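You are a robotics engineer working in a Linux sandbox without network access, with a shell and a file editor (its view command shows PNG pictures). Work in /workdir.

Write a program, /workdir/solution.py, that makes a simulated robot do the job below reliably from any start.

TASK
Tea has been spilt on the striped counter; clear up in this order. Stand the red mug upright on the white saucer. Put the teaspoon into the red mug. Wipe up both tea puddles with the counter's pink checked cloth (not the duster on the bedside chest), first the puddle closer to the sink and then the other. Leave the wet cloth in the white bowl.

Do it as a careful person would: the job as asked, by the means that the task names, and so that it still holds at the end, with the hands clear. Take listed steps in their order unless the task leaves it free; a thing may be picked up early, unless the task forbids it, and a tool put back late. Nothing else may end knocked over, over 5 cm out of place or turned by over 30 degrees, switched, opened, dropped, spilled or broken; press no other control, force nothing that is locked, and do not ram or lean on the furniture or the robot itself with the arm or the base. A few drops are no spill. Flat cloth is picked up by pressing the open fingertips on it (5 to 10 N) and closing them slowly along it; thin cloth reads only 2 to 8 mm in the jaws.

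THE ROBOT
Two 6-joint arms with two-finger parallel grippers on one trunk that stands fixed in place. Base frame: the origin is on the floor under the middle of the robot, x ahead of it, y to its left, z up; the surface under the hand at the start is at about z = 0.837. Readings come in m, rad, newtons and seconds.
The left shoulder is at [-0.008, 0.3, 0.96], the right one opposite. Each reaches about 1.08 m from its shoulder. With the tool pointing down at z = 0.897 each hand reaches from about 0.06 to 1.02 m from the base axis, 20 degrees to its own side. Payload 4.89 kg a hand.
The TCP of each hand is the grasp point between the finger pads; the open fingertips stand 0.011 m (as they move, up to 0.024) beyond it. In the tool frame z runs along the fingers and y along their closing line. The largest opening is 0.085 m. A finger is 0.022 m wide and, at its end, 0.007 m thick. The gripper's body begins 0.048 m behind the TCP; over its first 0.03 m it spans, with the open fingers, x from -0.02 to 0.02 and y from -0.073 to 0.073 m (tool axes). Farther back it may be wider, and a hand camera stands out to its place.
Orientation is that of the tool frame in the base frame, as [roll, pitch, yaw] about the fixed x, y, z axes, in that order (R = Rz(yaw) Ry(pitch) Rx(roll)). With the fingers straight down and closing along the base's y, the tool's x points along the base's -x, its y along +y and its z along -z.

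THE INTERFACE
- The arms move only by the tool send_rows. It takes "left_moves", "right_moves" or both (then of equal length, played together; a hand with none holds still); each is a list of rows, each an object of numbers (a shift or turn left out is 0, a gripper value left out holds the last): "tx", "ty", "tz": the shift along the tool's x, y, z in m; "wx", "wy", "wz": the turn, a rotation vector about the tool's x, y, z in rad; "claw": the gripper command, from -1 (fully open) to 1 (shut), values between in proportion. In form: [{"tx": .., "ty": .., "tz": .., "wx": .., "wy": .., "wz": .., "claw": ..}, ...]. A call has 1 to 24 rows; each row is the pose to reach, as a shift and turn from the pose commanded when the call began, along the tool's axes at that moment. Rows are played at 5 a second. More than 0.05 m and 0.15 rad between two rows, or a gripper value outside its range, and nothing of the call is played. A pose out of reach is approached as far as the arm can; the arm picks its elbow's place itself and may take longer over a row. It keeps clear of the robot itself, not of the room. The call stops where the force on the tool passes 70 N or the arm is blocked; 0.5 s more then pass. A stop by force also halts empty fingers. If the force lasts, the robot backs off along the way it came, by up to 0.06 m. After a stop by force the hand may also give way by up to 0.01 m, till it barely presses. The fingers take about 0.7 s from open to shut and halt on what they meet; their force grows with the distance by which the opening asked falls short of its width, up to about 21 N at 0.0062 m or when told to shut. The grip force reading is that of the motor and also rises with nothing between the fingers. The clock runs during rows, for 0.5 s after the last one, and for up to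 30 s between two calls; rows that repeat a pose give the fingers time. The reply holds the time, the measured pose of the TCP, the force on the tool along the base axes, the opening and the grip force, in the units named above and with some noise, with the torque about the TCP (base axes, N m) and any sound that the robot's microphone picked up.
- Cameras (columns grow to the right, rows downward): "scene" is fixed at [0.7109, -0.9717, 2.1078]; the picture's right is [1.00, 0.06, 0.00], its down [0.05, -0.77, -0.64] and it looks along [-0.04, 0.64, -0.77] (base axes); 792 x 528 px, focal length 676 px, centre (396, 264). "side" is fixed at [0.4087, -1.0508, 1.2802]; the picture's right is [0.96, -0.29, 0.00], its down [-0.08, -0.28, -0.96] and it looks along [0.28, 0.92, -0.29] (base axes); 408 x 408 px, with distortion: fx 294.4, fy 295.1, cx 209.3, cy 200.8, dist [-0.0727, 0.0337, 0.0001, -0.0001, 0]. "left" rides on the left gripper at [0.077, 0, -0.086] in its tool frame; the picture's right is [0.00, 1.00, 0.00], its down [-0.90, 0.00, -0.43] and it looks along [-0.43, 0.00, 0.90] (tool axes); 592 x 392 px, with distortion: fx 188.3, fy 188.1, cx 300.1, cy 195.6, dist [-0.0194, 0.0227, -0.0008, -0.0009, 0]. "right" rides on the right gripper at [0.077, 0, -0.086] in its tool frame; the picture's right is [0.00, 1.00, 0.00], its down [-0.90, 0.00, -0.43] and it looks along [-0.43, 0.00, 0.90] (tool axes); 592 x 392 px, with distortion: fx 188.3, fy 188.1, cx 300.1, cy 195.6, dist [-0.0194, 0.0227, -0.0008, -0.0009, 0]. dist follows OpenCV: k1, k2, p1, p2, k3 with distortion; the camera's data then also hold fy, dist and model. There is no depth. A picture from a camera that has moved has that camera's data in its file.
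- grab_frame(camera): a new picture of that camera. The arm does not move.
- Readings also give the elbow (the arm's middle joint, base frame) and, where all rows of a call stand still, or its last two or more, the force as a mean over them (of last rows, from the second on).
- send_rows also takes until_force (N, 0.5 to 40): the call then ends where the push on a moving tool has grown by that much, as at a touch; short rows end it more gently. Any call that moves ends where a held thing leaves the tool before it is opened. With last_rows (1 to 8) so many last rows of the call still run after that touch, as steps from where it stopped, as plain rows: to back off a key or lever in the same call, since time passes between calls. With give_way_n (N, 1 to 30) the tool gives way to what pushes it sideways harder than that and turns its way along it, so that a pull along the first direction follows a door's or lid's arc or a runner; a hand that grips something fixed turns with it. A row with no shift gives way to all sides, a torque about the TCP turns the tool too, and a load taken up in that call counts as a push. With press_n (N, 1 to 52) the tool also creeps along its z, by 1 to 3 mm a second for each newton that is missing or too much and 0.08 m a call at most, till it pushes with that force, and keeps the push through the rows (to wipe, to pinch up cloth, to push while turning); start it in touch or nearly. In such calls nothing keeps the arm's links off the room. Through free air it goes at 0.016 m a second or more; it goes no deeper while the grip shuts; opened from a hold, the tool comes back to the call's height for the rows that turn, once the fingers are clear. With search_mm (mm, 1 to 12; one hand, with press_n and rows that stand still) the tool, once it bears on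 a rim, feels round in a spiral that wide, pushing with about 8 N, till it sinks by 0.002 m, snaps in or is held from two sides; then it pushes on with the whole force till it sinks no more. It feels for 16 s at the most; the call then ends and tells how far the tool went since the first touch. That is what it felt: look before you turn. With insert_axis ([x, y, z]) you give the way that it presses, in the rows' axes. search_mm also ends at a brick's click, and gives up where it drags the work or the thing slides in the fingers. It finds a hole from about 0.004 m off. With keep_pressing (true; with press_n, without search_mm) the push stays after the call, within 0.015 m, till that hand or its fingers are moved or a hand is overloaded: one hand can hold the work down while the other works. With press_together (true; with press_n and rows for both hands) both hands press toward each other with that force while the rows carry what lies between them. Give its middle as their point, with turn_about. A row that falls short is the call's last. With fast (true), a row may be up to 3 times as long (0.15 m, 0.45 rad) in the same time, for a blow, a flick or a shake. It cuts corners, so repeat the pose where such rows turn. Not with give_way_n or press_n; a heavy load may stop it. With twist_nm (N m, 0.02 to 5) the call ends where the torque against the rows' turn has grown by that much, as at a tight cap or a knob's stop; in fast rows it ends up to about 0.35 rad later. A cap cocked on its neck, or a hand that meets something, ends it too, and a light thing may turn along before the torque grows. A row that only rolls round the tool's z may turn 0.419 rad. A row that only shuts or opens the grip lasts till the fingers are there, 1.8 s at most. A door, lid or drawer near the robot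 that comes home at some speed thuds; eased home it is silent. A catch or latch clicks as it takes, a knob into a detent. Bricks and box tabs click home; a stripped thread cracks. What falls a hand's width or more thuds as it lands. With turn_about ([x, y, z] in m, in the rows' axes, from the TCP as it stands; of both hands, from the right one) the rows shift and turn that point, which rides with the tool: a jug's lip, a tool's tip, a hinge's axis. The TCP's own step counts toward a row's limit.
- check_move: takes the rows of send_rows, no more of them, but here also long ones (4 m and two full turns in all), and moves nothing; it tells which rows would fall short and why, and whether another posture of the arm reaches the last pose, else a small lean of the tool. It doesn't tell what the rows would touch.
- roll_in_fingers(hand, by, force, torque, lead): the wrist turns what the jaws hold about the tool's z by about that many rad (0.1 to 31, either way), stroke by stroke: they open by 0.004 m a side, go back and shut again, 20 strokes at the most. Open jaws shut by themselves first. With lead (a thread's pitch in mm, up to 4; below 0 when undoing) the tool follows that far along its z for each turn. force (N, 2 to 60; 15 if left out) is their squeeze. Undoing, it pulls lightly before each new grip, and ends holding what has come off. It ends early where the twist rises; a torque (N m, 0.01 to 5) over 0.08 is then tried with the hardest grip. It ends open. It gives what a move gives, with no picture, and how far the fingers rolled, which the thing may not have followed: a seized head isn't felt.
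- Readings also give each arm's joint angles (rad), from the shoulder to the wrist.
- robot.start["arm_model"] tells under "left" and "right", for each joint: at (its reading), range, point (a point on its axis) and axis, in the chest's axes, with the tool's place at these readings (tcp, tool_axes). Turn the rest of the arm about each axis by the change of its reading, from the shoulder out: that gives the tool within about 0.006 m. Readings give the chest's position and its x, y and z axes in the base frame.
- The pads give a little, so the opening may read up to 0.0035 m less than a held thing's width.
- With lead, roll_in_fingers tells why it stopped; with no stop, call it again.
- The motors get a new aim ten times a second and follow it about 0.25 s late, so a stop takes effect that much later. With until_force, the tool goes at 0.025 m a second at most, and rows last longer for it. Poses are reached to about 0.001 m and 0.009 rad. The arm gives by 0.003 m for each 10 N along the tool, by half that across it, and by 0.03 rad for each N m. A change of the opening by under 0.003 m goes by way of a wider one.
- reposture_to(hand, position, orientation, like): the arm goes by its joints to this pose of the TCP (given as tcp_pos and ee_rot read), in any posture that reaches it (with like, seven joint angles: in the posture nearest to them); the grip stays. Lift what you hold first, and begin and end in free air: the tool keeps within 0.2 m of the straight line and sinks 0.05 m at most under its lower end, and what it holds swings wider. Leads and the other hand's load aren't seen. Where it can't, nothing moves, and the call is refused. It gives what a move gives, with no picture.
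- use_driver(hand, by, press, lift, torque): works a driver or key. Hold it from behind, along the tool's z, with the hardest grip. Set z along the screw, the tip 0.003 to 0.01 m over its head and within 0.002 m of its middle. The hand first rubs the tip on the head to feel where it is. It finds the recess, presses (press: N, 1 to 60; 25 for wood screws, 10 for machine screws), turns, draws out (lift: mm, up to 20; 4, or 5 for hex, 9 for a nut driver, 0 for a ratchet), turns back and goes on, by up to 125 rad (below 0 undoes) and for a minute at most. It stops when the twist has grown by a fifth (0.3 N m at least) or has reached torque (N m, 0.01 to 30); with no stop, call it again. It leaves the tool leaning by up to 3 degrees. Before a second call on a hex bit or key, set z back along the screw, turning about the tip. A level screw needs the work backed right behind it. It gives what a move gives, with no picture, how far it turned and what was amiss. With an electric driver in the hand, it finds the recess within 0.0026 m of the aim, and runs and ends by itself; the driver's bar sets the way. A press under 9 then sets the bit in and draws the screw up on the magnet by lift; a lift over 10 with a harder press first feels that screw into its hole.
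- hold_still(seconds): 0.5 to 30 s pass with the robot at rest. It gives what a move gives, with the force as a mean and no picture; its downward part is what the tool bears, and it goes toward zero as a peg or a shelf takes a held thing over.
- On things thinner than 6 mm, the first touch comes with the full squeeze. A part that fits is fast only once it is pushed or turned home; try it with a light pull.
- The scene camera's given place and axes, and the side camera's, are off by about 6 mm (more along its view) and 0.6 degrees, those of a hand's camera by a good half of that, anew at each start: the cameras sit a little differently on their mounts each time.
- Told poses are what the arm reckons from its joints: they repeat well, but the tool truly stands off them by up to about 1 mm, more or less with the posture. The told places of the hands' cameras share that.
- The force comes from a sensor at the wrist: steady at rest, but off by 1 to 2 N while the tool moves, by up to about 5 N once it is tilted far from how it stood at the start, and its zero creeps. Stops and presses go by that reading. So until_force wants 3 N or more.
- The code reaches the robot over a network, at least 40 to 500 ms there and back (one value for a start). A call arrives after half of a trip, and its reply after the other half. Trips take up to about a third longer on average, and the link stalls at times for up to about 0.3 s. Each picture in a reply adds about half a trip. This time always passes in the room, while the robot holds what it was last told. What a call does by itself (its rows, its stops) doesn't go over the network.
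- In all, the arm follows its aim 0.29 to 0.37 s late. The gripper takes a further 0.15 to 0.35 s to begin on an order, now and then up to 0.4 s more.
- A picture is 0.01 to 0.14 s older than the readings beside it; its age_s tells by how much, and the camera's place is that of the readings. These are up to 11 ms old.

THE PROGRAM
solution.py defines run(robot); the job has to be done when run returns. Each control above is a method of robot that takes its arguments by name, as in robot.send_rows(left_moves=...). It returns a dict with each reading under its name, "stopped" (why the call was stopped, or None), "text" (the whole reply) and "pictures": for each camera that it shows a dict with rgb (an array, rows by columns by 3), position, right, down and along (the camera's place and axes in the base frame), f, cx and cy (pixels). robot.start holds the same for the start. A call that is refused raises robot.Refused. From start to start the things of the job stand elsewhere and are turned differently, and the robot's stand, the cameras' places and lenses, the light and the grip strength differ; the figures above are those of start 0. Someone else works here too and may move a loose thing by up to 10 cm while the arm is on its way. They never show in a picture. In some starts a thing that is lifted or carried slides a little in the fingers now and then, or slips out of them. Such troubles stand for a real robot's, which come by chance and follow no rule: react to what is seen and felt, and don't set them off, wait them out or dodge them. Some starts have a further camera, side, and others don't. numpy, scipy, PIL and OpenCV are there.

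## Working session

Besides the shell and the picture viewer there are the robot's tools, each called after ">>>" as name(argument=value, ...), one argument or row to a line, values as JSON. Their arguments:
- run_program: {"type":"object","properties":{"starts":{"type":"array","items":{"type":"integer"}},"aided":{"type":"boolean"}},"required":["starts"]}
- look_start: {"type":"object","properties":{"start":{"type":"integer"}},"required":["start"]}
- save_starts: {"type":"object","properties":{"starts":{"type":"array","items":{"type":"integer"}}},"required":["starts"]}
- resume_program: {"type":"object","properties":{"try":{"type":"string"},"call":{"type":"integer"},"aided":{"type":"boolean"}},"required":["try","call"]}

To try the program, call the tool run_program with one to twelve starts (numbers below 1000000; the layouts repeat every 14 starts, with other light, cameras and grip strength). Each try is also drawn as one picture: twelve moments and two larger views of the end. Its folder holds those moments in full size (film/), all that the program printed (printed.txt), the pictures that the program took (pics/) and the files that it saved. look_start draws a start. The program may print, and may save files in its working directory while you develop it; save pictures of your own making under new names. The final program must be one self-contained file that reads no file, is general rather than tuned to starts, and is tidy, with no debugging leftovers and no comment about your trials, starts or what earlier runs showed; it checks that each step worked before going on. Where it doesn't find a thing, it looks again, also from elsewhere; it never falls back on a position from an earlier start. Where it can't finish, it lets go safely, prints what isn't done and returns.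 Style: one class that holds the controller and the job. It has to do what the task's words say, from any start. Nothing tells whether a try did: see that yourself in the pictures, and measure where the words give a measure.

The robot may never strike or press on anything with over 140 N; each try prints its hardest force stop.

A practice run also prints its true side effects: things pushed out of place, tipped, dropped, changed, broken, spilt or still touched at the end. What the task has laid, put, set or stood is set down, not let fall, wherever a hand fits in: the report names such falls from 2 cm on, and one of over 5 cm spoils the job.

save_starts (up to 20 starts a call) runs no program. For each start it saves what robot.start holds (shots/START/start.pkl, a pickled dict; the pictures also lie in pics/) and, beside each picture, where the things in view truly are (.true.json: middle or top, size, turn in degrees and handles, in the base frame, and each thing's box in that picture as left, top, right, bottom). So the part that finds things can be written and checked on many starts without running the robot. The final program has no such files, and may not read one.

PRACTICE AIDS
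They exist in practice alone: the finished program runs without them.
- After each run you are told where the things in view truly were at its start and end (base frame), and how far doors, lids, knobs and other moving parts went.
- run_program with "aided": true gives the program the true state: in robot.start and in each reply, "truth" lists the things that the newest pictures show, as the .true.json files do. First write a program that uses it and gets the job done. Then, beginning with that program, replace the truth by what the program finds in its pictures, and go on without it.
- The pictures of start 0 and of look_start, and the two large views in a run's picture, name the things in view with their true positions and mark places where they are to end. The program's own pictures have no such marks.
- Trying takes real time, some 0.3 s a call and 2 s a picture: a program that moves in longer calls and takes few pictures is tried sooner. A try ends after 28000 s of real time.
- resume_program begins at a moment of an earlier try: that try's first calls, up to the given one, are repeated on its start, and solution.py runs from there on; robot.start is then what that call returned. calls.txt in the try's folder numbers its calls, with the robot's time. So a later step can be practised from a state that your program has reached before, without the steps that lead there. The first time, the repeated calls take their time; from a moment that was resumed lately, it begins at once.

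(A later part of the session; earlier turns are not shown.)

```bash
cd /workdir && cat src/a_head.py && cat dev/build.sh && cat dev/tail.py && cat dev/nocloth.py dev/onlycloth.py
```

```text
"""Clear up spilt tea: mug on the saucer, spoon in the mug, puddles wiped, cloth in the bowl.

A hand's pose is written (x, y, z, yaw, lean).  With yaw = lean = 0 the fingers point down and
close along the base's y.  Lean tips the tool about its closing line: above 0 the camera swings
under the hand, below 0 over it.  Everything is found with the two hand cameras.
"""
import itertools

import cv2
import numpy as np
from scipy import ndimage
from scipy.optimize import least_squares
from scipy.spatial.distance import cdist
from scipy.spatial.transform import Rotation

COUNTER_Z = 0.837
MUG_RADIUS, MUG_HEIGHT, MUG_WALL, MUG_FLOOR = 0.040, 0.095, 0.004, 0.008
DISH_RADIUS = 0.075
SAUCER_HEIGHT, SAUCER_WELL, BOWL_HEIGHT = 0.020, 0.009, 0.068
SPOON_LENGTH = 0.14
FULL_OPENING = 0.085
UP = np.array([0.0, 0.0, 1.0])
SIDE = {"left": 1, "right": -1}
OTHER = {"left": "right", "right": "left"}
CAMERA_PLACE = np.array([0.077, 0.0, -0.086])

# Balls (x, y, z, radius; tool frame) round the fingers, and round the knuckles, the body and the camera.
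FINGER_BALLS = np.array([[0, 0.03, 0, 0.024], [0, -0.03, 0, 0.024]])
HAND_BALLS = np.array([[0, 0.04, -0.06, 0.03], [0, -0.04, -0.06, 0.03], [0, 0, -0.11, 0.058],
                       [0, 0, -0.17, 0.05], [0.083, 0, -0.097, 0.025]])

# The part of the counter within reach (centre, half sizes), and each hand's views of it; it rests at the first.
WORKSPACE = (np.array([0.7, 0.05]), np.array([0.45, 0.65]))
OUTLOOKS = {"left": np.array([[0.48, 0.37, 1.23, 0, -0.05], [0.58, 0.33, 1.20, 0, 0.4], [0.68, 0.02, 1.14, 0, 0.1],
                              [0.53, 0.12, 1.08, 0, -0.25], [0.45, -0.02, 1.06, -1.8, -0.1]]),
            "right": np.array([[0.45, -0.62, 1.25, 0, 0], [0.52, -0.32, 1.22, 0, -0.1], [0.64, -0.22, 1.20, 0, 0.45],
                               [0.53, -0.05, 1.08, 0, -0.25], [0.45, 0.08, 1.06, 1.8, -0.1]])}


# ---------------------------------------------------------------------------------- geometry

def wrap(angle):
    return (angle + np.pi) % (2 * np.pi) - np.pi


def norm(vectors):
    return np.linalg.norm(vectors, axis=-1)


def unit(vectors):
    return vectors / np.maximum(norm(vectors), 1e-9)[..., None]


def heading(angle):
    """Level unit vectors at these angles from the base's x."""
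    return np.stack([np.cos(angle), np.sin(angle), np.zeros_like(angle)], -1)


def at_height(xy, height):
    """Points so high above the counter."""
    xy = np.asarray(xy, float)[..., :2]
    return np.concatenate([xy, np.full(xy.shape[:-1] + (1,), COUNTER_Z + height)], -1)


def tool_axes(pose):
    """Rotation matrices of poses; the columns are the tool's x, y and z."""
    yaw, lean = pose[..., 3], pose[..., 4, None]
    closing = heading(yaw + np.pi / 2)
    along = heading(yaw) * np.sin(lean) - UP * np.cos(lean)
    return np.stack([np.cross(closing, along), closing, along], -1)


def fingertip_reach(opening):
    """How far the fingertips stand beyond the TCP."""
    return 0.024 - 0.013 * (opening / FULL_OPENING) ** 2.5


def balls(centres, radius):
    """Rows of (x, y, z, radius)."""
    centres = np.asarray(centres, float)
    return np.concatenate([centres, np.broadcast_to(radius, centres.shape[:-1])[..., None]], -1)


def poses_at(points, yaw, lean):
    """Poses from TCP places, yaws and leans that broadcast together."""
    return np.stack(np.broadcast_arrays(*np.moveaxis(np.asarray(points, float), -1, 0), yaw, lean), -1)


def raised(poses, by):
    return poses + np.multiply.outer(by, [0, 0, 1, 0, 0])


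def from_tool(poses, vector):
    """A vector of the tool frame in the base's axes."""
    return (tool_axes(poses) @ np.asarray(vector, float)[..., None])[..., 0]


def placed(poses, tool_balls):
    """Where balls that ride with the tool are at these poses."""
    return balls(poses[..., None, :3] + tool_balls[:, :3] @ np.swapaxes(tool_axes(poses), -1, -2), tool_balls[:, 3])


def combinations(*choices):
    """Every combination of the choices, one flat array for each."""
    return [values.ravel() for values in np.meshgrid(*choices, indexing="ij")]


def between(*poses, steps=6):
    """Poses along the straight ways from each of these (candidate, 5) arrays to the next."""
    poses = np.broadcast_arrays(*map(np.atleast_2d, poses))
    return np.concatenate([np.linspace(a, b, steps, axis=1) for a, b in zip(poses, poses[1:])], 1)


def arm_shape(hand, poses):
    """Balls round the hand and wrist, and how near the arm is to a limit (0 easy, 1 at the limit)."""
    inward = -SIDE[hand]
    shoulder = np.array([0.06, 0.42 * SIDE[hand], 0.96])
    axes = tool_axes(poses)
    wrist = poses[..., :3] - 0.242 * axes[..., 2]
    out = (wrist - shoulder)[..., :2]
    swing = np.arctan2(out[..., 1], out[..., 0]) - inward * np.arcsin(np.minimum(0.134 / norm(out), 1))
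    hinge = heading(swing + np.pi / 2)
    link = unit(np.cross(axes[..., 2], hinge))
    knuckle = wrist - 0.1 * link
    forearm_end = knuckle - inward * 0.134 * hinge
    roll = np.arctan2(-(link * axes[..., 1]).sum(-1), -(link * axes[..., 0]).sum(-1))
    roll = poses[..., 3] - swing + wrap(roll - poses[..., 3] + swing)
    limits = [(norm(forearm_end - shoulder) - 0.765) / 0.045, (0.36 - norm(out)) / 0.13, (np.abs(roll) - 2.5) / 0.48,
              (np.abs(swing) - 1.2) / 0.4, (np.abs((hinge * axes[..., 2]).sum(-1)) - 0.7) / 0.2]
    joints = np.stack([wrist, knuckle, forearm_end], -2)
    return np.concatenate([placed(poses, HAND_BALLS), balls(joints, 0.075)], -2), np.max(limits, 0).clip(0)


def gaps(first, second):
    """The least gap between each set of balls in the first and the balls of the second."""
    distances = cdist(first.reshape(-1, 4)[:, :3], second[:, :3]) - second[:, 3]
    return (distances.min(1).reshape(first.shape[:-1]) - first[..., 3]).min(-1)


def require(condition, trouble):
    if not condition:
        raise RuntimeError(trouble)


def easiest(strain, cost, what):
    """Index of the cheapest choice that the arm can manage."""
    require(strain.min() < 1, f"{what} is out of reach")
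    return np.argmin(np.where(strain < 1, cost + 2 * strain ** 2, np.inf))


#!/bin/bash
cd /workdir
cat src/a_head.py src/b_vision.py src/c_things.py src/d_job.py > solution.py
[ "$1" != final ] && cat dev/tail.py $1 >> solution.py
python3 -c "import ast;ast.parse(open('solution.py').read())" && wc -l solution.py


# ---- development logging
np.set_printoptions(suppress=True, precision=4, linewidth=200)
import builtins
def print(*a):
    with open("log.txt", "a") as f: builtins.print(*a, file=f)
    if str(a[0]).startswith(("Try", "Not", "All")): builtins.print(*[str(x)[:200] for x in a])
def _wrap():
    import sys, time
    K = TeaCleanup
    play, find, look = K.play, K.find, K.look
    last = {}
    def note(s, st):
        for t in st.get("truth", []) or []:
            n = t["name"]
            if n in ("mug", "saucer", "teaspoon", "cereal bowl", "checked cloth") and not (n == "mug" and t["centre"][1] < -0.5 and t["centre"][0] < 0.5):
                v = (t["centre"], t.get("yaw"), t.get("tilt"))
                if n not in last or norm(np.subtract(v[0], last[n][0])) > 0.0015: print("      TRUE", n, *v)
                last[n] = v
    def p(s, hand, poses, opening=None, **kw):
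        f = sys._getframe(1); names = []
        while f and f.f_code.co_name not in ("attempt", "run"): names.append(f.f_code.co_name); f = f.f_back
        try: return play(s, hand, poses, opening, **kw)
        finally:
            s.n = getattr(s, "n", 0) + (len(poses) + 23) // 24
            st = s.state
            print("#%d %.1f" % (s.n, st["clock"]), hand[0], "<".join(n for n in names[:3] if n != "move"), s.pose(hand), "err %.1f" % (1000 * norm(s.pose(hand)[:3] - poses[-1][:3])), "F", st[hand + "_force"], "T", st[hand + "_torque"], "o", st[hand + "_opening"], st[hand + "_grip_force"], kw or "", (st["stopped"] or "")[:150].replace("the force on the tool changed by as much as was asked", "touch"))
    def f(s, name, pics, near, within):
        ok = find(s, name, pics, near, within); v = s.seen.get(name) if ok else None
        e = ""
        if ok and name == "puddles": v = [(q.mean(0), len(q)) for q in v]
        elif ok and name != "sink":
            t = last.get({"spoon": "teaspoon", "bowl": "cereal bowl", "cloth": "checked cloth"}.get(name, name))
            if t:
                c = np.array(t[0][:2]) - (0.018 * heading(np.radians(t[1]))[:2] if name == "mug" else 0)
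                e = "ERR %s" % np.round(1000 * (s.middle(name) - c), 1)
                if name in ("mug", "spoon"): e += " %.0f deg" % np.degrees(wrap(v[2] - np.radians(t[1])))
            if name == "cloth": v = (v.mean(0), len(v))
        print("   find", name, v, e)
        return ok
    def l(s, hand):
        if not hasattr(s, "_g"):
            s._g = s.robot.grab_frame
        r = s._g(camera=hand); s.n = getattr(s, "n", 0) + 1
        print("#%d look" % s.n, hand); note(s, r)
        return remounted(prepared(r["pictures"][hand], s.opening(hand)), s.mount.get(hand, np.zeros(6)))
    def l2(s, hand):
        import pickle
        pic = l(s, hand)
        pickle.dump(dict(pic={k: v for k, v in pic.items() if "tone" not in k}, opening=s.opening(hand), pose=s.pose(hand), hand=hand, seen=dict(s.seen), load=s.load[hand], true=dict(last), mount=dict(s.mount), bottles=s.bottles,
                         by=[sys._getframe(k).f_code.co_name for k in (1, 2, 3)]), open("p%03d.pkl" % s.n, "wb"))
        return pic
    K.play, K.find, K.look = p, f, l2
_wrap()
TeaCleanup.wipe = lambda s, k: None
TeaCleanup.cloth_into_bowl = lambda s: None
TeaCleanup.mug_onto_saucer = lambda s: None
TeaCleanup.spoon_into_mug = lambda s: None
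```

```bash
cd /workdir && cat src/d_job.py
```

```text
# ---------------------------------------------------------------------------------- the job

class TeaCleanup:
    """The arms' controller and the job.  A step that goes wrong raises RuntimeError and is tried again."""

    def __init__(self, robot):
        self.robot = robot
        self.state = robot.start
        self.mount = {}
        self.seen = {}
        self.bottles = np.zeros((0, 4))
        self.load = {hand: np.zeros((0, 4)) for hand in SIDE}
        self.taken_at = {}
        self.empty_mug = None

    # ------------------------------------------------------------------------------ moving

    def pose(self, hand):
        axes = Rotation.from_euler("xyz", self.state[f"{hand}_ee_rot"]).as_matrix()
        joints = self.state[f"{hand}_joint angles"]
        wound = SIDE[hand] * (joints[6] - joints[0])
        yaw = wound + wrap(np.arctan2(-axes[0, 1], axes[1, 1]) - wound)
        return poses_at(self.state[f"{hand}_tcp_pos"], yaw, np.arctan2(-axes[2, 0], -axes[2, 2]))

    def opening(self, hand):
        return max(self.state[f"{hand}_opening"], 0.0)

    def play(self, hand, poses, opening=None, **options):
        """Sends the hand through the poses, a row each.  True if it stopped at the touch asked for."""
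        for first in range(0, len(poses), 24):
            part = slice(first, first + 24)
            axes = Rotation.from_euler("xyz", self.state[f"{hand}_ee_rot"]).as_matrix()
            columns = [(poses[part, :3] - self.state[f"{hand}_tcp_pos"]) @ axes,
                       Rotation.from_matrix(axes.T @ tool_axes(poses[part])).as_rotvec()]
            if opening is not None:
                columns.append(1 - 2 * np.broadcast_to(opening, len(poses))[part] / FULL_OPENING)
            rows = [dict(zip(("tx", "ty", "tz", "wx", "wy", "wz", "claw"), row))
                    for row in np.column_stack(columns).tolist()]
            self.state = self.robot.send_rows(**{f"{hand}_moves": rows}, **options)
            if self.state["stopped"]:
                require("as much as was asked" in self.state["stopped"], self.state["stopped"])
                return True
        return False

    def move(self, hand, *goals, speed=0.23, wait=0, **options):
        """Goes in straight lines through the goals and waits there for so many rows."""
        poses = [self.pose(hand)]
        for goal in goals:
            way = goal - poses[-1]
            rows = int(np.ceil(max(norm(way[:3]) / (0.2 * speed), norm(way[3:]) / 0.13)))
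            poses.extend(np.linspace(poses[-1], goal, rows + 1)[1:])
        return self.play(hand, np.array(poses[1:] + poses[-1:] * wait or poses), **options)

    def touch(self, hand, goal, force):
        """Creeps towards the goal.  True if something was met on the way."""
        return self.move(hand, goal, speed=0.04, until_force=force)

    def shut(self, hand, rows=6, **options):
        self.move(hand, opening=np.linspace(min(self.opening(hand), FULL_OPENING), 0, rows + 1)[1:], wait=rows, **options)

    def obstacles(self, hand, ignore=()):
        """Balls round the other hand and round what is known to stand on the counter."""
        found = [self.bottles, arm_shape(OTHER[hand], self.pose(OTHER[hand]))[0],
                 placed(self.pose(OTHER[hand]), FINGER_BALLS)]
        ring = heading(np.radians(np.arange(0, 360, 20)))
        for name, radius, height, thickness in (("saucer", 0.064, 0.008, 0.012), ("bowl", 0.063, 0.056, 0.012),
                                                ("bowl", 0.04, 0.025, 0.025), ("mug", 0.035, 0.05, 0.038),
                                                ("mug", 0.03, 0.11, 0.03)):
            if name in self.seen and name not in ignore:
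                found.append(balls(at_height(self.seen[name], height) + radius * ring, thickness))
        return np.concatenate(found)

    def strain(self, hand, ways, ignore=(), carried=np.zeros((0, 4))):
        """For each way (a run of poses): 0 if easy, 1 or more if beyond the arm or into something."""
        shape, limits = arm_shape(hand, ways)
        shape = np.concatenate([shape, placed(ways, carried)], -2)
        room = gaps(shape, self.obstacles(hand, ignore))
        return np.maximum(limits, 1 - room / 0.04).max(1)

    def travel(self, hand, goal, lowest=1.0, ignore=(), **options):
        """Goes to the goal, rising as far as needed to pass over what stands in between."""
        self.rest(OTHER[hand])
        heights = np.arange(lowest, 1.2, 0.02)
        start, end = (raised(pose, np.maximum(heights - pose[2], 0)) for pose in (self.pose(hand), goal))
        carried = np.concatenate([FINGER_BALLS, self.load[hand]])
        best = np.argmin(self.strain(hand, between(start, end, steps=20), ignore, carried) ** 2 + 3 * heights)
        self.move(hand, start[best], end[best], goal, **options)

    def rest(self, hand):
        """Takes the hand up and out of the way."""
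        pose, home = self.pose(hand), OUTLOOKS[hand][0]
        if norm(pose - home) > 0.05:
            self.move(hand, raised(pose, max(1.06 - pose[2], 0)), raised((pose + home) / 2, 0.03), home,
                      opening=FULL_OPENING)

    def take(self, hand, pose, load):
        """Notes that the hand has taken these balls up at this pose."""
        self.taken_at[hand] = pose
        self.load[hand] = balls((load[:, :3] - pose[:3]) @ tool_axes(pose), load[:, 3])

    def holds(self, hand):
        return len(self.load[hand]) > 0 and self.opening(hand) > 0.0008

    def release(self, hand, opening, rise=0.07):
        self.move(hand, opening=np.linspace(min(self.opening(hand), opening), opening, 4), wait=4)
        self.load[hand] = np.zeros((0, 4))
        self.move(hand, raised(self.pose(hand), rise), speed=0.1)

    def put_back(self, hand):
        """Sets what the hand holds down where it took it, and leaves the hand open above the counter."""
        if self.holds(hand):
            self.travel(hand, raised(self.taken_at[hand], 0.03), lowest=0.9, speed=0.15)
            self.touch(hand, self.taken_at[hand], 3)
        self.release(hand, max(self.opening(hand), 0.04), np.clip(1.05 - self.pose(hand)[2], 0, 0.1))

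    # ------------------------------------------------------------------------------ looking

    def look(self, hand):
        frame = self.robot.grab_frame(camera=hand)["pictures"][hand]
        return remounted(prepared(frame, self.opening(hand)), self.mount.get(hand, np.zeros(6)))

    def find(self, name, pics, near, within):
        """Looks for the thing in the pictures and notes where it is.  True if they show it."""
        finders = {"mug": lambda *where: find_mug(*where, self.seen.get("saucer")),
                   "saucer": lambda *where: find_dish(*where, SAUCER_HEIGHT),
                   "bowl": lambda *where: find_dish(*where, BOWL_HEIGHT),
                   "spoon": find_spoon, "cloth": find_cloth, "sink": find_sink, "puddles": find_puddles}
        found = finders[name](pics, near, within)
        if found is not None:
            self.seen[name] = found
        return found is not None

    def survey(self, *names):
        """Looks over the whole counter with each empty hand; the first time, this also sets its camera right."""
        pics = []
        for hand in [hand for hand in SIDE if not self.holds(OTHER[hand])]:
            views = []
            for pose in OUTLOOKS[hand]:
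                self.travel(hand, pose, wait=1, opening=None if self.holds(hand) else FULL_OPENING)
                views.append(self.look(hand))
            if hand not in self.mount:
                self.mount[hand] = mount_error(views)
                views = [remounted(view, self.mount[hand]) for view in views]
                self.bottles = np.concatenate([self.bottles, find_bottles(views)])
            pics += views
        return all([self.find(name, pics, *WORKSPACE) for name in names])

    def view(self, hand, target, slant, distance, turn):
        """A close picture of the point, from as nearly this slant and this yaw as the arm finds easy."""
        yaw, lean = combinations(np.arange(-1.6, 1.7, 0.2), slant - 0.25 + np.arange(0, 0.8, 0.05))
        sight = tool_axes(poses_at(target, yaw, lean + 0.25))[..., 2]
        poses = poses_at(target - distance * sight, yaw, lean)
        poses[:, :3] -= from_tool(poses, CAMERA_PLACE)
        best = easiest(self.strain(hand, poses[:, None]), lean + 0.3 * np.abs(yaw - turn), "a view")
        self.travel(hand, poses[best], wait=1, opening=FULL_OPENING)
        return self.look(hand)

    def middle(self, name):
        return np.atleast_2d(self.seen[name])[:, :2].mean(0)

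    def locate(self, hand, name):
        """Where the thing is now: looks closely where it was, from another side, then everywhere."""
        height, slant, distance = {"mug": (0.05, 0.7, 0.26), "bowl": (0.05, 0.3, 0.27),
                                   "spoon": (0.0, 0.3, 0.23)}.get(name, (0.0, 0.3, 0.29))
        for everywhere in (False, True):
            if self.survey(name) if everywhere else name in self.seen:
                for turn in (0.0, -SIDE[hand], 0.6 * SIDE[hand]):
                    expected = self.middle(name)
                    pic = self.view(hand, at_height(expected, height), slant, distance, turn)
                    if self.find(name, [pic], expected, 0.14) and norm(self.middle(name) - expected) < 0.03:
                        return self.seen[name]
        raise RuntimeError(f"the {name} is not to be seen")

    # ------------------------------------------------------------------------------ the mug

    def mug_grasp(self, hand, mug, saucer):
        """A pinch on the mug's rim, clear of its handle, and the yaw at which to set it on the saucer."""
        yaws = np.arange(-1.8, 1.9, 0.2)
        yaw, side, lean, end_yaw = combinations(yaws, (-1, 1), np.arange(0, 1.0, 0.1), yaws)

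        def pinch(foot, turned):
            rim = foot + MUG_HEIGHT * UP + (MUG_RADIUS - MUG_WALL / 2) * heading(turned + side * np.pi / 2)
            poses = poses_at(rim - 0.015 * np.cos(lean)[:, None] * UP, turned, lean)
            poses[:, :3] -= from_tool(poses, [0, 0, 0.009])
            return poses

        grasps, ends = pinch(at_height(mug, 0.0), yaw), pinch(at_height(saucer, SAUCER_WELL), end_yaw)
        ways = np.concatenate([raised(grasps, 0.06)[:, None], between(grasps, ends, steps=8)], 1)
        from_handle = np.abs(wrap(yaw + side * np.pi / 2 - mug[2]))
        cost = 2 * lean + 0.2 * np.abs(yaw) + 0.1 * np.abs(end_yaw - yaw) + 8 * np.maximum(1.3 - from_handle, 0) ** 2
        best = easiest(self.strain(hand, ways, ("mug", "saucer")), cost, "the mug")
        return grasps[best], end_yaw[best]

    def take_mug(self, hand, saucer):
        """Lifts the mug by its rim; gives the yaw at which to set it down."""
        for _ in range(3):
            mug = self.seen["mug"]
            grasp, end_yaw = self.mug_grasp(hand, mug, saucer)
            grasp = raised(grasp, mug[3])
            self.travel(hand, raised(grasp, 0.06), opening=0.04, wait=1, ignore=("mug",))
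            require(self.find("mug", [self.look(hand)], mug[:2], 0.14), "the mug is no longer under the hand")
            if norm(self.seen["mug"][:2] - mug[:2]) < 0.008:
                break
        else:
            raise RuntimeError("the views of the mug do not agree")
        self.move(hand, raised(grasp, 0.04))
        require(not self.touch(hand, grasp, 4), "a finger met the mug's rim")
        self.shut(hand)
        self.take(hand, self.pose(hand), balls(at_height([mug], mug[3]), 0.0))
        require(self.holds(hand) and self.opening(hand) < 0.02, "the fingers did not close on the mug's wall")
        self.move(hand, raised(grasp, 0.035), speed=0.06)
        return end_yaw

    def mug_onto_saucer(self):
        hand = "right"
        saucer = self.locate(hand, "saucer")
        if norm(self.locate(hand, "mug")[:2] - saucer) < 0.012:
            return
        end_yaw = self.take_mug(hand, saucer)
        for _ in range(3):
            pose = poses_at(at_height(saucer, SAUCER_WELL), end_yaw, self.taken_at[hand][4])
            pose[:3] -= from_tool(pose, self.load[hand][0, :3])
            self.move(hand, raised(pose, 0.026), speed=0.14, wait=1)
            if not self.find("saucer", [self.look(hand)], saucer, 0.13) or norm(self.seen["saucer"] - saucer) < 0.006:
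                break
            saucer = self.seen["saucer"]
        require(self.holds(hand), "the mug has slipped out")
        require(self.touch(hand, raised(pose, -0.006), 3), "the saucer is not under the mug")
        self.release(hand, 0.04)
        self.seen["mug"][:2] = saucer
        pic = self.view(hand, at_height(saucer, 0.05), 0.7, 0.26, 0.0)
        self.find("saucer", [pic], saucer, 0.12)
        require(self.find("mug", [pic], saucer, 0.05) and norm(self.middle("mug") - self.middle("saucer")) < 0.012,
                "the mug is not seen on the saucer")

    # ------------------------------------------------------------------------------ the spoon

    def spoon_plan(self, hand, spoon, mug):
        """Cost, grasp and last pose for lifting the spoon by its handle and tipping it bowl down into the mug."""
        yaw, lean, pitch, end_yaw = combinations(spoon[2] + np.pi * np.arange(-2, 3), np.arange(0.2, 0.75, 0.1),
                                                 (1.1, 1.25), np.arange(-3.6, 3.7, 0.2))
        way = np.sign(np.cos(yaw - spoon[2]))
        handle, tip = lying_spoon(spoon[None], np.array([[-0.036, 0, 0], [SPOON_LENGTH / 2, 0, 0.009]]))[0]
        grasps = poses_at(handle, yaw, way * lean)
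        grasps[:, :3] -= from_tool(grasps, np.outer(way, [0.011, 0, 0]) + [0, 0, fingertip_reach(0.0)])
        floor = at_height(mug, SAUCER_WELL + MUG_FLOOR) + 0.014 * way[:, None] * heading(end_yaw)
        ends = poses_at(floor, end_yaw, way * (lean - pitch))
        ends[:, :3] -= from_tool(ends, ((tip - grasps[:, :3])[:, None] @ tool_axes(grasps))[:, 0])
        strain = np.maximum(self.strain(hand, between(grasps, raised(grasps, 0.15), steps=4)),
                            self.strain(hand, between(ends, raised(ends, 0.11), steps=2), ("mug",)))
        cost = np.abs(lean - 0.6) - 2 * pitch + 0.5 * (way > 0) + 0.1 * np.abs(end_yaw - yaw) + 2 * strain ** 2
        best = np.argmin(np.where(strain < 1, cost, np.inf))
        return (cost[best] if strain[best] < 1 else np.inf), grasps[best], ends[best]

    def take_spoon(self):
        """Lifts the spoon; gives the hand that has it and that hand's pose for leaving it in the mug."""
        spoon = self.locate("right" if self.seen.get("spoon", (0, 0))[1] < 0.2 else "left", "spoon")
        plans = {hand: self.spoon_plan(hand, spoon, self.seen["mug"]) for hand in SIDE}
        hand = min(SIDE, key=lambda hand: plans[hand][0] + norm(self.pose(hand)[:2] - spoon[:2]))
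        for _ in range(3):
            cost, grasp, end = self.spoon_plan(hand, spoon, self.seen["mug"])
            require(np.isfinite(cost), "the spoon is out of reach")
            over = poses_at(at_height(spoon, 0.075) + 0.04 * heading(grasp[3]), grasp[3], -0.3)
            self.travel(hand, over, lowest=over[2], opening=0.035, wait=1)
            require(self.find("spoon", [self.look(hand)], spoon[:2], 0.11), "the spoon is no longer under the hand")
            spoon, expected = self.seen["spoon"], spoon
            if norm(spoon[:2] - expected[:2]) < 0.015 and abs(wrap(spoon[2] - expected[2])) < 0.2:
                break
        else:
            raise RuntimeError("the views of the spoon do not agree")
        shift = np.append(spoon[:2] - expected[:2], (0, 0, 0))
        self.move(hand, raised(grasp + shift, 0.03), raised(grasp + shift, 0.015), speed=0.12)
        require(self.touch(hand, raised(grasp + shift, -0.008), 3), "the fingers did not reach the counter")
        self.move(hand, raised(self.pose(hand), 0.002))
        self.shut(hand)
        length = np.outer(np.linspace(0.5, -0.5, 6), [SPOON_LENGTH, 0, 0]) + 0.009 * UP
        self.take(hand, self.pose(hand), balls(lying_spoon(spoon[None], length)[0], 0.014))
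        self.move(hand, raised(self.pose(hand), 0.035), speed=0.06)
        require(self.holds(hand), "the spoon did not come up with the fingers")
        return hand, end

    def spoon_is_in(self):
        """True once the inside of the mug looks different from how it did at the first call."""
        if self.empty_mug is None:
            self.empty_mug = self.view("right", at_height(self.seen["mug"], 0.08), 0.2, 0.22, 0.0), self.pose("right")
            return False
        before, pose = self.empty_mug
        self.travel("right", pose, opening=FULL_OPENING, wait=1)
        share = change_in_mug(before, self.look("right"), self.seen["mug"])
        print("SHARE", share)
        return share > 0.02

    def spoon_into_mug(self):
        if self.spoon_is_in():
            return
        hand, end = self.take_spoon()
        mug, pose = self.middle("mug"), self.pose(hand)
        beside = poses_at(at_height(mug + 0.21 * unit(pose[:2] - mug), pose[2] - COUNTER_Z), end[3], pose[4])
        self.travel(hand, beside, lowest=pose[2], speed=0.15)
        along = unit(from_tool(end, self.load[hand][0, :3] - self.load[hand][-1, :3]) * [1, 1, 0])
        above = raised(end, 0.11) - np.append(0.01 * along, (0, 0))
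        self.move(hand, raised(beside, 1.04 - beside[2]), above, speed=0.15, wait=1)
        self.find("mug", [self.look(hand)], mug, 0.13)
        require(self.holds(hand), "the spoon has slipped out")
        self.touch(hand, end, 3)
        require(self.pose(hand)[2] < end[2] + 0.03, "the spoon met the mug's rim")
        self.release(hand, 0.03)
        require(self.spoon_is_in(), "the spoon is not seen in the mug")

    # ------------------------------------------------------------------------------ the cloth

    def take_cloth(self, hand):
        """Pinches the cloth up near its middle, where there is counter and not sink under it."""
        if self.holds(hand):
            return
        for _ in range(3):
            cloth = self.locate(hand, "cloth")
            low, high = self.seen["sink"]
            from_sink = norm(cloth - np.clip(cloth, low, high))
            spot = cloth[np.argmin(norm(cloth - cloth.mean(0)) + 3 * np.maximum(0.04 - from_sink, 0))]
            yaw, lean = combinations(np.arange(-1.6, 1.7, 0.2), (0.0, 0.1, 0.2))
            grasps = poses_at(at_height(spot, 0.02), yaw, lean)
            grasp = grasps[easiest(self.strain(hand, grasps[:, None]), np.abs(yaw) + 5 * lean, "the cloth")]
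            self.travel(hand, raised(grasp, 0.05), opening=FULL_OPENING)
            pic = self.look(hand)
            under = at_height(cloth[norm(cloth - spot) < 0.04], 0.015)
            if pink(sample(blur(pic["whole_tone"], 3.0), project(pic, under))).mean() > 0.7:
                break
        else:
            raise RuntimeError("the cloth is no longer under the hand")
        require(self.touch(hand, raised(grasp, -0.02), 6), "the fingers did not reach the cloth")
        self.shut(hand, 16, press_n=8)
        self.take(hand, self.pose(hand), balls(at_height([cloth.mean(0)], 0.04), 0.065))
        self.move(hand, raised(self.pose(hand), 0.05), speed=0.08)
        require(self.holds(hand), "the cloth did not come up with the fingers")

    def look_beside(self, hand, place):
        """A picture of this place on the counter, past the cloth in the hand."""
        ahead, aside, yaw = combinations((0.04, 0.08), (-0.13, 0.13), np.arange(-1.2, 1.3, 0.3))
        spots = at_height(place, 0.2) + ahead[:, None] * heading(yaw) + aside[:, None] * heading(yaw + np.pi / 2)
        poses = poses_at(spots, yaw, 0.0)
        cost = norm(poses - self.pose(hand)) - 10 * ahead
        self.travel(hand, poses[easiest(self.strain(hand, poses[:, None], (), self.load[hand]), cost, "a view")], 0.92)
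        return self.look(hand)

    def strokes(self, hand, wet):
        """Poses that rub the cloth to and fro over these points, clear of what stands near."""
        plans, costs = [], []
        for yaw, lean in itertools.product(np.arange(-2.4, 1.7, 0.2), (0.0, 0.1, 0.2, 0.3)):
            axes = np.array([heading(yaw), heading(yaw + np.pi / 2)])[:, :2]
            low, high = np.percentile(wet @ axes.T, (0, 100), axis=0)
            half = np.maximum((high - low) / 2 + [-0.025, 0.01], [0.0, 0.03])
            corners = np.array([[-1, 1], [-1, -1], [1, -1], [1, 1], [0, 1], [0, -1]]) * half + (low + high) / 2
            poses = poses_at(at_height(corners @ axes, 0.035), yaw, lean)
            poses[:, :2] -= from_tool(poses, self.load[hand][0, :3] * [0.7, 0.7, 0])[:, :2]
            plans.append(poses)
            costs.append(0.3 * abs(yaw - self.pose(hand)[3]) + 4 * lean)
        return plans[easiest(self.strain(hand, np.array(plans)), np.array(costs), "the puddle")]

    def wipe(self, order):
        """Wipes the puddle nearest the sink (0) or the other (1) until no tea shows there."""
        hand = "left"
        require({"sink", "puddles"} <= set(self.seen) or self.survey("sink", "puddles"), "the puddles are not to be seen")
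        wet = puddle = sorted(self.seen["puddles"], key=lambda points: norm(points.mean(0) - self.middle("sink")))[order]
        self.take_cloth(hand)
        for _ in range(6):
            strokes = self.strokes(hand, wet)
            self.travel(hand, raised(strokes[0], 0.02), lowest=0.91)
            require(self.touch(hand, raised(strokes[0], -0.02), 4), "the cloth did not reach the counter")
            strokes[:, 2] = self.pose(hand)[2]
            self.move(hand, *strokes[1:], speed=0.08, press_n=8)
            wet = tea_left(self.look_beside(hand, puddle.mean(0)), puddle)
            print("LEFT", len(wet), len(puddle))
            require(self.holds(hand), "the cloth has slipped out")
            if len(wet) < 0.005 * len(puddle):
                return
        raise RuntimeError("tea is still showing")

    def cloth_into_bowl(self):
        hand = "left"
        require("bowl" in self.seen or self.survey("bowl"), "the bowl is not to be seen")
        self.take_cloth(hand)
        require(self.find("bowl", [self.look_beside(hand, self.seen["bowl"])], self.seen["bowl"], 0.14)
                or self.survey("bowl"), "the bowl is not to be seen")
        bowl = self.seen["bowl"]
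        pose = poses_at(at_height(bowl, 0.048), self.pose(hand)[3], 0.0)
        pose[:2] -= from_tool(pose, self.load[hand][0, :3])[:2]
        self.travel(hand, raised(pose, 0.04))
        self.touch(hand, pose, 4)
        self.release(hand, 0.06, 0.09)
        self.seen["cloth"] = bowl
        pic = self.view(hand, at_height(bowl, 0.05), 0.0, 0.27, pose[3])
        self.find("bowl", [pic], bowl, 0.12)
        require(cloth_in_bowl(pic, self.seen["bowl"]), "the cloth is not seen in the bowl")

    # ------------------------------------------------------------------------------ the whole job

    def attempt(self, what, step):
        for _ in range(4):
            try:
                step()
                return True
            except (RuntimeError, self.robot.Refused) as trouble:
                print(f"Trying to {what}: {trouble}")
                for hand in SIDE:
                    if self.pose(hand)[2] < 1.15:
                        self.put_back(hand)
        return False

    def run(self):
        steps = [("look over the counter", lambda: self.survey("saucer", "mug", "spoon", "bowl", "cloth", "sink", "puddles")),
                 ("stand the mug on the saucer", self.mug_onto_saucer),
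                 ("put the spoon into the mug", self.spoon_into_mug),
                 ("wipe the puddle nearer the sink", lambda: self.wipe(0)),
                 ("wipe the other puddle", lambda: self.wipe(1)),
                 ("leave the cloth in the bowl", self.cloth_into_bowl)]
        while steps and self.attempt(*steps[0]):
            steps.pop(0)
        for hand in SIDE:
            self.rest(hand)
        print("Not done: " + "; ".join(what for what, _ in steps) if steps else "All done.")


def run(robot):
    TeaCleanup(robot).run()
```

```bash
cd /workdir && cat src/b_vision.py
```

```text
# ---------------------------------------------------------------------------------- pictures

def project(pic, points):
    """Pixels of base-frame points; far outside the picture for those behind the camera."""
    rays = points - pic["position"]
    depth = np.maximum(rays @ pic["along"], 1e-4)
    x, y = rays @ pic["right"] / depth, rays @ pic["down"] / depth
    k1, k2, p1, p2, k3 = pic["dist"]
    r2 = np.minimum(x * x + y * y, 5.0)
    radial = 1 + r2 * (k1 + r2 * (k2 + r2 * k3)) + np.clip(2 * (p1 * y + p2 * x), -0.1, 0.1)
    u = (x * radial + p2 * r2) * pic["f"] + pic["cx"]
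    v = (y * radial + p1 * r2) * pic["fy"] + pic["cy"]
    return np.clip(np.stack([u, v], -1), -9999, 9999)


def on_plane(pic, pixels, height=0.0):
    """Where the rays of these pixels meet the level plane so high above the counter."""
    lens = np.array([[pic["f"], 0, pic["cx"]], [0, pic["fy"], pic["cy"]], [0, 0, 1]])
    flat = cv2.undistortPoints(np.reshape(pixels, (-1, 1, 2)).astype(float), lens, pic["dist"])[:, 0]
    rays = flat[:, :1] * pic["right"] + flat[:, 1:] * pic["down"] + pic["along"]
    drop = COUNTER_Z + height - pic["position"][2]
    return (pic["position"] + rays * drop / np.minimum(rays[:, 2:], -0.02))[:, :2]


def sample(image, pixels):
    """The image's values at these pixels; NaN outside it."""
    flat = pixels.reshape(-1, 2).astype(np.float32)
    padded = np.pad(flat, ((0, -len(flat) % 512), (0, 0))).reshape(-1, 512, 2)
    values = cv2.remap(image, padded, None, cv2.INTER_LINEAR, borderValue=(np.nan,) * 4)
    return values.reshape((-1,) + image.shape[2:])[:len(flat)].reshape(pixels.shape[:-1] + image.shape[2:])


def blur(image, sigma):
    """Gaussian blur that leaves NaN (unseen) pixels out."""
    seen = np.isfinite(image)
    total = cv2.GaussianBlur(np.where(seen, image, 0).astype(np.float32), (0, 0), sigma)
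    weight = cv2.GaussianBlur(seen.astype(np.float32), (0, 0), sigma)
    return np.where(seen, total / np.maximum(weight, 1e-6), np.nan).astype(np.float32)


def mean_under(image, stencil, least_seen=0.6):
    """The image's mean under a stencil at every place; NaN where too little of it is seen."""
    seen = np.isfinite(image)
    stencil = (stencil / stencil.sum()).astype(np.float32)
    total, weight = (cv2.filter2D(layer.astype(np.float32), -1, stencil, borderType=cv2.BORDER_CONSTANT)
                     for layer in (np.where(seen, image, 0), seen))
    return np.where(weight > least_seen, total / np.maximum(weight, 1e-6), np.nan)


def remounted(pic, error):
    """The picture with its camera shifted and turned along and about its own axes."""
    axes = np.stack([pic["right"], pic["down"], pic["along"]], 1)
    right, down, along = (axes @ Rotation.from_rotvec(error[3:6]).as_matrix()).T
    return {**pic, "position": pic["position"] + axes @ error[:3], "right": right, "down": down, "along": along}


def prepared(frame, opening):
    """Adds "tone" to a hand camera's frame: log colour, 0 for the lit counter, NaN behind the gripper."""
    pic = {"fy": frame["f"], "dist": np.zeros(5), **frame}
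    pic.update({key: np.asarray(pic[key], float) for key in ("position", "right", "down", "along", "dist")})
    tone = np.log(np.asarray(pic["rgb"], np.float32) + 8)
    rows, columns = tone.shape[:2]
    share = opening / FULL_OPENING
    tip_row, tip_half = pic["cy"] + 5 + 16 * share ** 2.5, 24 + 68 * share
    outline = [(pic["cx"] - tip_half, tip_row), (pic["cx"] + tip_half, tip_row),
               (columns, rows - 35), (columns, rows), (0, rows), (0, rows - 35)]
    hidden = cv2.fillPoly(np.zeros((rows, columns), np.uint8), [np.int32(outline)], 1) > 0
    shown = tone[~hidden][::7]
    pale = shown[np.ptp(shown, axis=1) < 0.6]
    tone -= np.median(pale[pale[:, 1] >= np.median(pale[:, 1])], axis=0)
    return {**pic, "whole_tone": tone, "tone": np.where(hidden[..., None], np.float32("nan"), tone)}


def plane_grid(centre, half_size, cell, height=0.0):
    """A level grid of points; its rows go along x, its columns along y."""
    half_x, half_y = np.broadcast_to(half_size, 2)
    xs, ys = np.arange(-half_x, half_x, cell), np.arange(-half_y, half_y, cell)
    return at_height(np.stack(np.meshgrid(centre[0] + xs, centre[1] + ys, indexing="ij"), -1), height)


def peaks(score, spacing, count):
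    """Indices of the highest local maxima."""
    score = np.nan_to_num(score, nan=-np.inf)
    found = np.argwhere((score == ndimage.maximum_filter(score, spacing)) & np.isfinite(score))
    return [tuple(index) for index in found[np.argsort(-score[tuple(found.T)])[:count]]]


def matched_pixels(first, second):
    """Pairs of pixels that show the same bit of the counter's grain in two views."""
    cell, patch, slack = 0.0015, 16, 16
    grid = plane_grid((first["position"] + second["position"]) / 2, 0.33, cell)
    tops = [sample(pic["tone"], project(pic, grid))[..., 1] for pic in (first, second)]
    tops = [np.clip(blur(top, 1.0) - blur(top, 3.0), -0.08, 0.08) for top in tops]
    edge, matches = patch + slack, []
    for i, j in itertools.product(range(edge, len(grid) - edge, 18), repeat=2):
        piece = tops[0][i - patch:i + patch + 1, j - patch:j + patch + 1]
        around = tops[1][i - edge:i + edge + 1, j - edge:j + edge + 1]
        if np.isnan(piece).any() or np.isnan(around).any():
            continue
        fit = cv2.matchTemplate(around, piece, cv2.TM_CCOEFF_NORMED)
        summit = np.argwhere(fit > 0.6 * abs(fit.max()))
        if fit.max() > 0.55 and np.ptp(summit, axis=0).max() <= 6:
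            shift = np.average(summit, axis=0, weights=fit[tuple(summit.T)] - 0.6 * fit.max()) - slack
            matches.append((project(first, grid[i, j]), project(second, grid[i, j] + cell * np.append(shift, 0))))
    return np.reshape(matches, (-1, 2, 2))


def mount_error(pics):
    """How a hand camera sits off its told place, so that its views of the counter agree."""
    pairs = [(a, b, matched_pixels(a, b)) for a, b in itertools.combinations(pics, 2)]
    spread = np.array([0.004] * 3 + [0.007] * 3)

    def misfit(scaled, tolerance):
        terms = [scaled]
        for a, b, pixels in pairs:
            if len(pixels):
                gaps = (on_plane(remounted(a, scaled * spread), pixels[:, 0])
                        - on_plane(remounted(b, scaled * spread), pixels[:, 1]))
                terms.append((gaps / np.hypot(1, norm(gaps) / tolerance)[:, None]).ravel() / 0.001)
        return np.concatenate(terms)

    scaled = np.zeros(6)
    for tolerance in (0.02, 0.005, 0.0015):
        scaled = least_squares(misfit, scaled, args=(tolerance,)).x
    return scaled * spread


def edge_steps(pic, field, pieces, gap=1.3):
    """How sharply the field changes across each short piece of a curve; NaN where it is hidden."""
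    pixels = project(pic, pieces)
    across = unit(np.gradient(pixels, axis=-2))[..., ::-1] * [gap, -gap]
    step = sample(field, pixels + across) - sample(field, pixels - across)
    return norm(step.reshape(pixels.shape[:-1] + (-1,)).mean(-2))


def fit_outline(pic, field, outline, guess, span, contrast, steps=7):
    """Moves a model outline onto the field's edges; gives its parameters and its pieces' edge steps."""
    best, span = np.array(guess, float), np.array(span, float)
    lattice = np.array(list(itertools.product(np.linspace(-1, 1, steps), repeat=len(best))))
    for gap in (3.0, 2.0, 1.5, 1.0, 1.0):
        tried = best + span * lattice
        found = edge_steps(pic, blur(field, gap / 2), outline(tried), gap)
        best = tried[np.nansum(found / (found + contrast), axis=1).argmax()]
        span *= 0.45
    return best, edge_steps(pic, field, outline(best[None]))[0]


def in_pieces(start, end, count):
    """A range cut into so many short runs of five values."""
    return start + (end - start) * (np.arange(count * 5).reshape(count, 5) + 0.5) / (count * 5)


# ---------------------------------------------------------------------------------- the things

def redness(tone):
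    """1 for the mug's red, 0 for the counter, the pink cloth and brown wood."""
    red, green, blue = np.moveaxis(tone, -1, 0)
    return np.clip((red - np.maximum(green, blue) - np.abs(green - blue) - 0.03) / 0.4, 0, 1)


def rosy(tone):
    """Pixels of the red mug or the pink cloth."""
    smooth = blur(tone, 1.0)
    return (smooth[..., 0] - smooth[..., 1] > 0.25) & (smooth[..., 2] - smooth[..., 1] > -0.03)


def mug_outline(pic, feet, axes):
    """Rim, foot and sides of mugs with these foot centres and axes, as this camera sees them."""
    to_camera = pic["position"] - feet
    to_camera -= axes * (to_camera * axes).sum(-1, keepdims=True)
    side = np.arccos(np.minimum(MUG_RADIUS / norm(to_camera), 0.95))[:, None, None]
    front, flank, feet, axes = (v[:, None, None] for v in (unit(to_camera), np.cross(axes, unit(to_camera)), feet, axes))

    def wall(angle, height, radius=MUG_RADIUS):
        angle, height = (v[..., None] for v in np.broadcast_arrays(angle + 0 * side, height))
        return feet + axes * height + radius * (front * np.cos(angle) + flank * np.sin(angle))

    heights = in_pieces(0.012, MUG_HEIGHT, 4)
    return np.concatenate([wall(in_pieces(-np.pi, np.pi, 16), MUG_HEIGHT, MUG_RADIUS - 0.0025),
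                           wall(side * in_pieces(-0.9, 0.9, 6), 0.004, MUG_RADIUS - 0.001),
                           wall(side, heights), wall(-side, heights)], 1)


def handle_points(foot, angle):
    """The middle line of the mug's handle."""
    arc = np.linspace(-1.3, 1.3, 11)[:, None]
    out = heading(np.asarray(angle))[..., None, :]
    return foot + out * (MUG_RADIUS + 0.033 * np.cos(arc)) + UP * (0.052 + 0.029 * np.sin(arc))


def handle_heading(pic, foot):
    """The side of the mug on which red shows beside its body."""
    red = redness(pic["whole_tone"])
    red[np.isnan(pic["tone"][..., 0]) & (pic["whole_tone"][..., 0] < -1.2)] = np.nan
    body = cv2.convexHull(np.int32(project(pic, mug_outline(pic, foot[None], UP[None])).reshape(-1, 2)))
    red[ndimage.binary_dilation(cv2.fillPoly(np.zeros(red.shape, np.uint8), [body], 1), iterations=2)] = np.nan
    angles = np.radians(np.arange(-180, 180, 4.0))
    votes = np.nansum(sample(red, project(pic, handle_points(foot, angles))) - 0.3, axis=1)
    return angles[sum(ndimage.gaussian_filter1d(votes, width, mode="wrap") / width for width in (1, 6)).argmax()]


def find_mug(pics, near, within, saucer):
    """The upright red mug: (x, y, heading of its handle, height of its foot over the counter), or None."""
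    sightings = []
    for pic in pics:
        red = redness(pic["tone"])
        for patch in patches(ndimage.binary_closing(blur(red, 1.0) > 0.85, iterations=3))[:3]:
            place = np.median(on_plane(pic, np.argwhere(patch)[:, ::-1], MUG_HEIGHT / 2), axis=0)
            place += 0.03 * unit(place - pic["position"][:2])
            if patch.sum() < 60 or (np.abs(place - near) > np.add(within, 0.05)).any():
                continue
            height = SAUCER_WELL if saucer is not None and norm(place - saucer) < DISH_RADIUS else 0.0
            place, steps = fit_outline(pic, red, lambda places: mug_outline(pic, at_height(places, height), UP[None]),
                                       place, (0.055, 0.055), 0.4, steps=27)
            if np.sum(steps > 0.15) >= 10:
                foot = at_height(place, height)
                sightings.append((norm(foot - pic["position"]) / np.sum(steps > 0.15),
                                  np.array([*place, handle_heading(pic, foot), height])))
    return nearest(sightings)


def whiteness(tone):
    """High for white china, lit or shaded; low for the beige counter and for dark or coloured things."""
    red, green, blue = np.moveaxis(tone, -1, 0)
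    limit = np.minimum(green + 1.1, 0.45 - 2 * np.abs(red - green))
    return np.clip(np.minimum(blue - red, limit), -0.08, 0.25)


def find_dish(pics, near, within, height):
    """Centre of the white dish whose rim is so high (the saucer or the bowl), or None."""
    cell = 0.004
    grid = plane_grid(near, np.add(within, 0.1), cell, height)
    radius = np.hypot(*np.mgrid[-24:25, -24:25]) * cell
    ring = heading(in_pieces(0, 2 * np.pi, 36))

    def rim(places, out=0.0):
        return at_height(places, height - 0.001)[..., None, None, :] + (DISH_RADIUS + out) * ring

    best, most = None, 0.55
    for pic in pics:
        field = np.dstack([2 * whiteness(pic["tone"]), pic["tone"][..., 1]])
        field[ndimage.binary_dilation(rosy(pic["tone"]), iterations=2)] = np.nan
        top = sample(blur(field, 1.0), project(pic, grid))[..., 0]
        score = (mean_under(top, (radius > 0.05) & (radius < 0.072), 0.2)
                 - mean_under(top, (radius > 0.078) & (radius < 0.096), 0.2))
        score[(np.abs(grid[..., :2] - near[:2]) > within).any(-1)] = np.nan
        for index in peaks(score, 9, 4):
            place, steps = fit_outline(pic, field, rim, grid[index][:2], (0.015, 0.015), 0.2, steps=11)
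            inner, outer = (sample(field, project(pic, rim(place, out)))[..., 0].mean(1) for out in (-0.004, 0.004))
            seen = np.isfinite(steps + inner + outer)
            share = np.sum((inner - outer > 0.06) & (steps > 0.08)) / (max(seen.sum(), 12) + 6)
            if share > most:
                best, most = place, share
    return best
```

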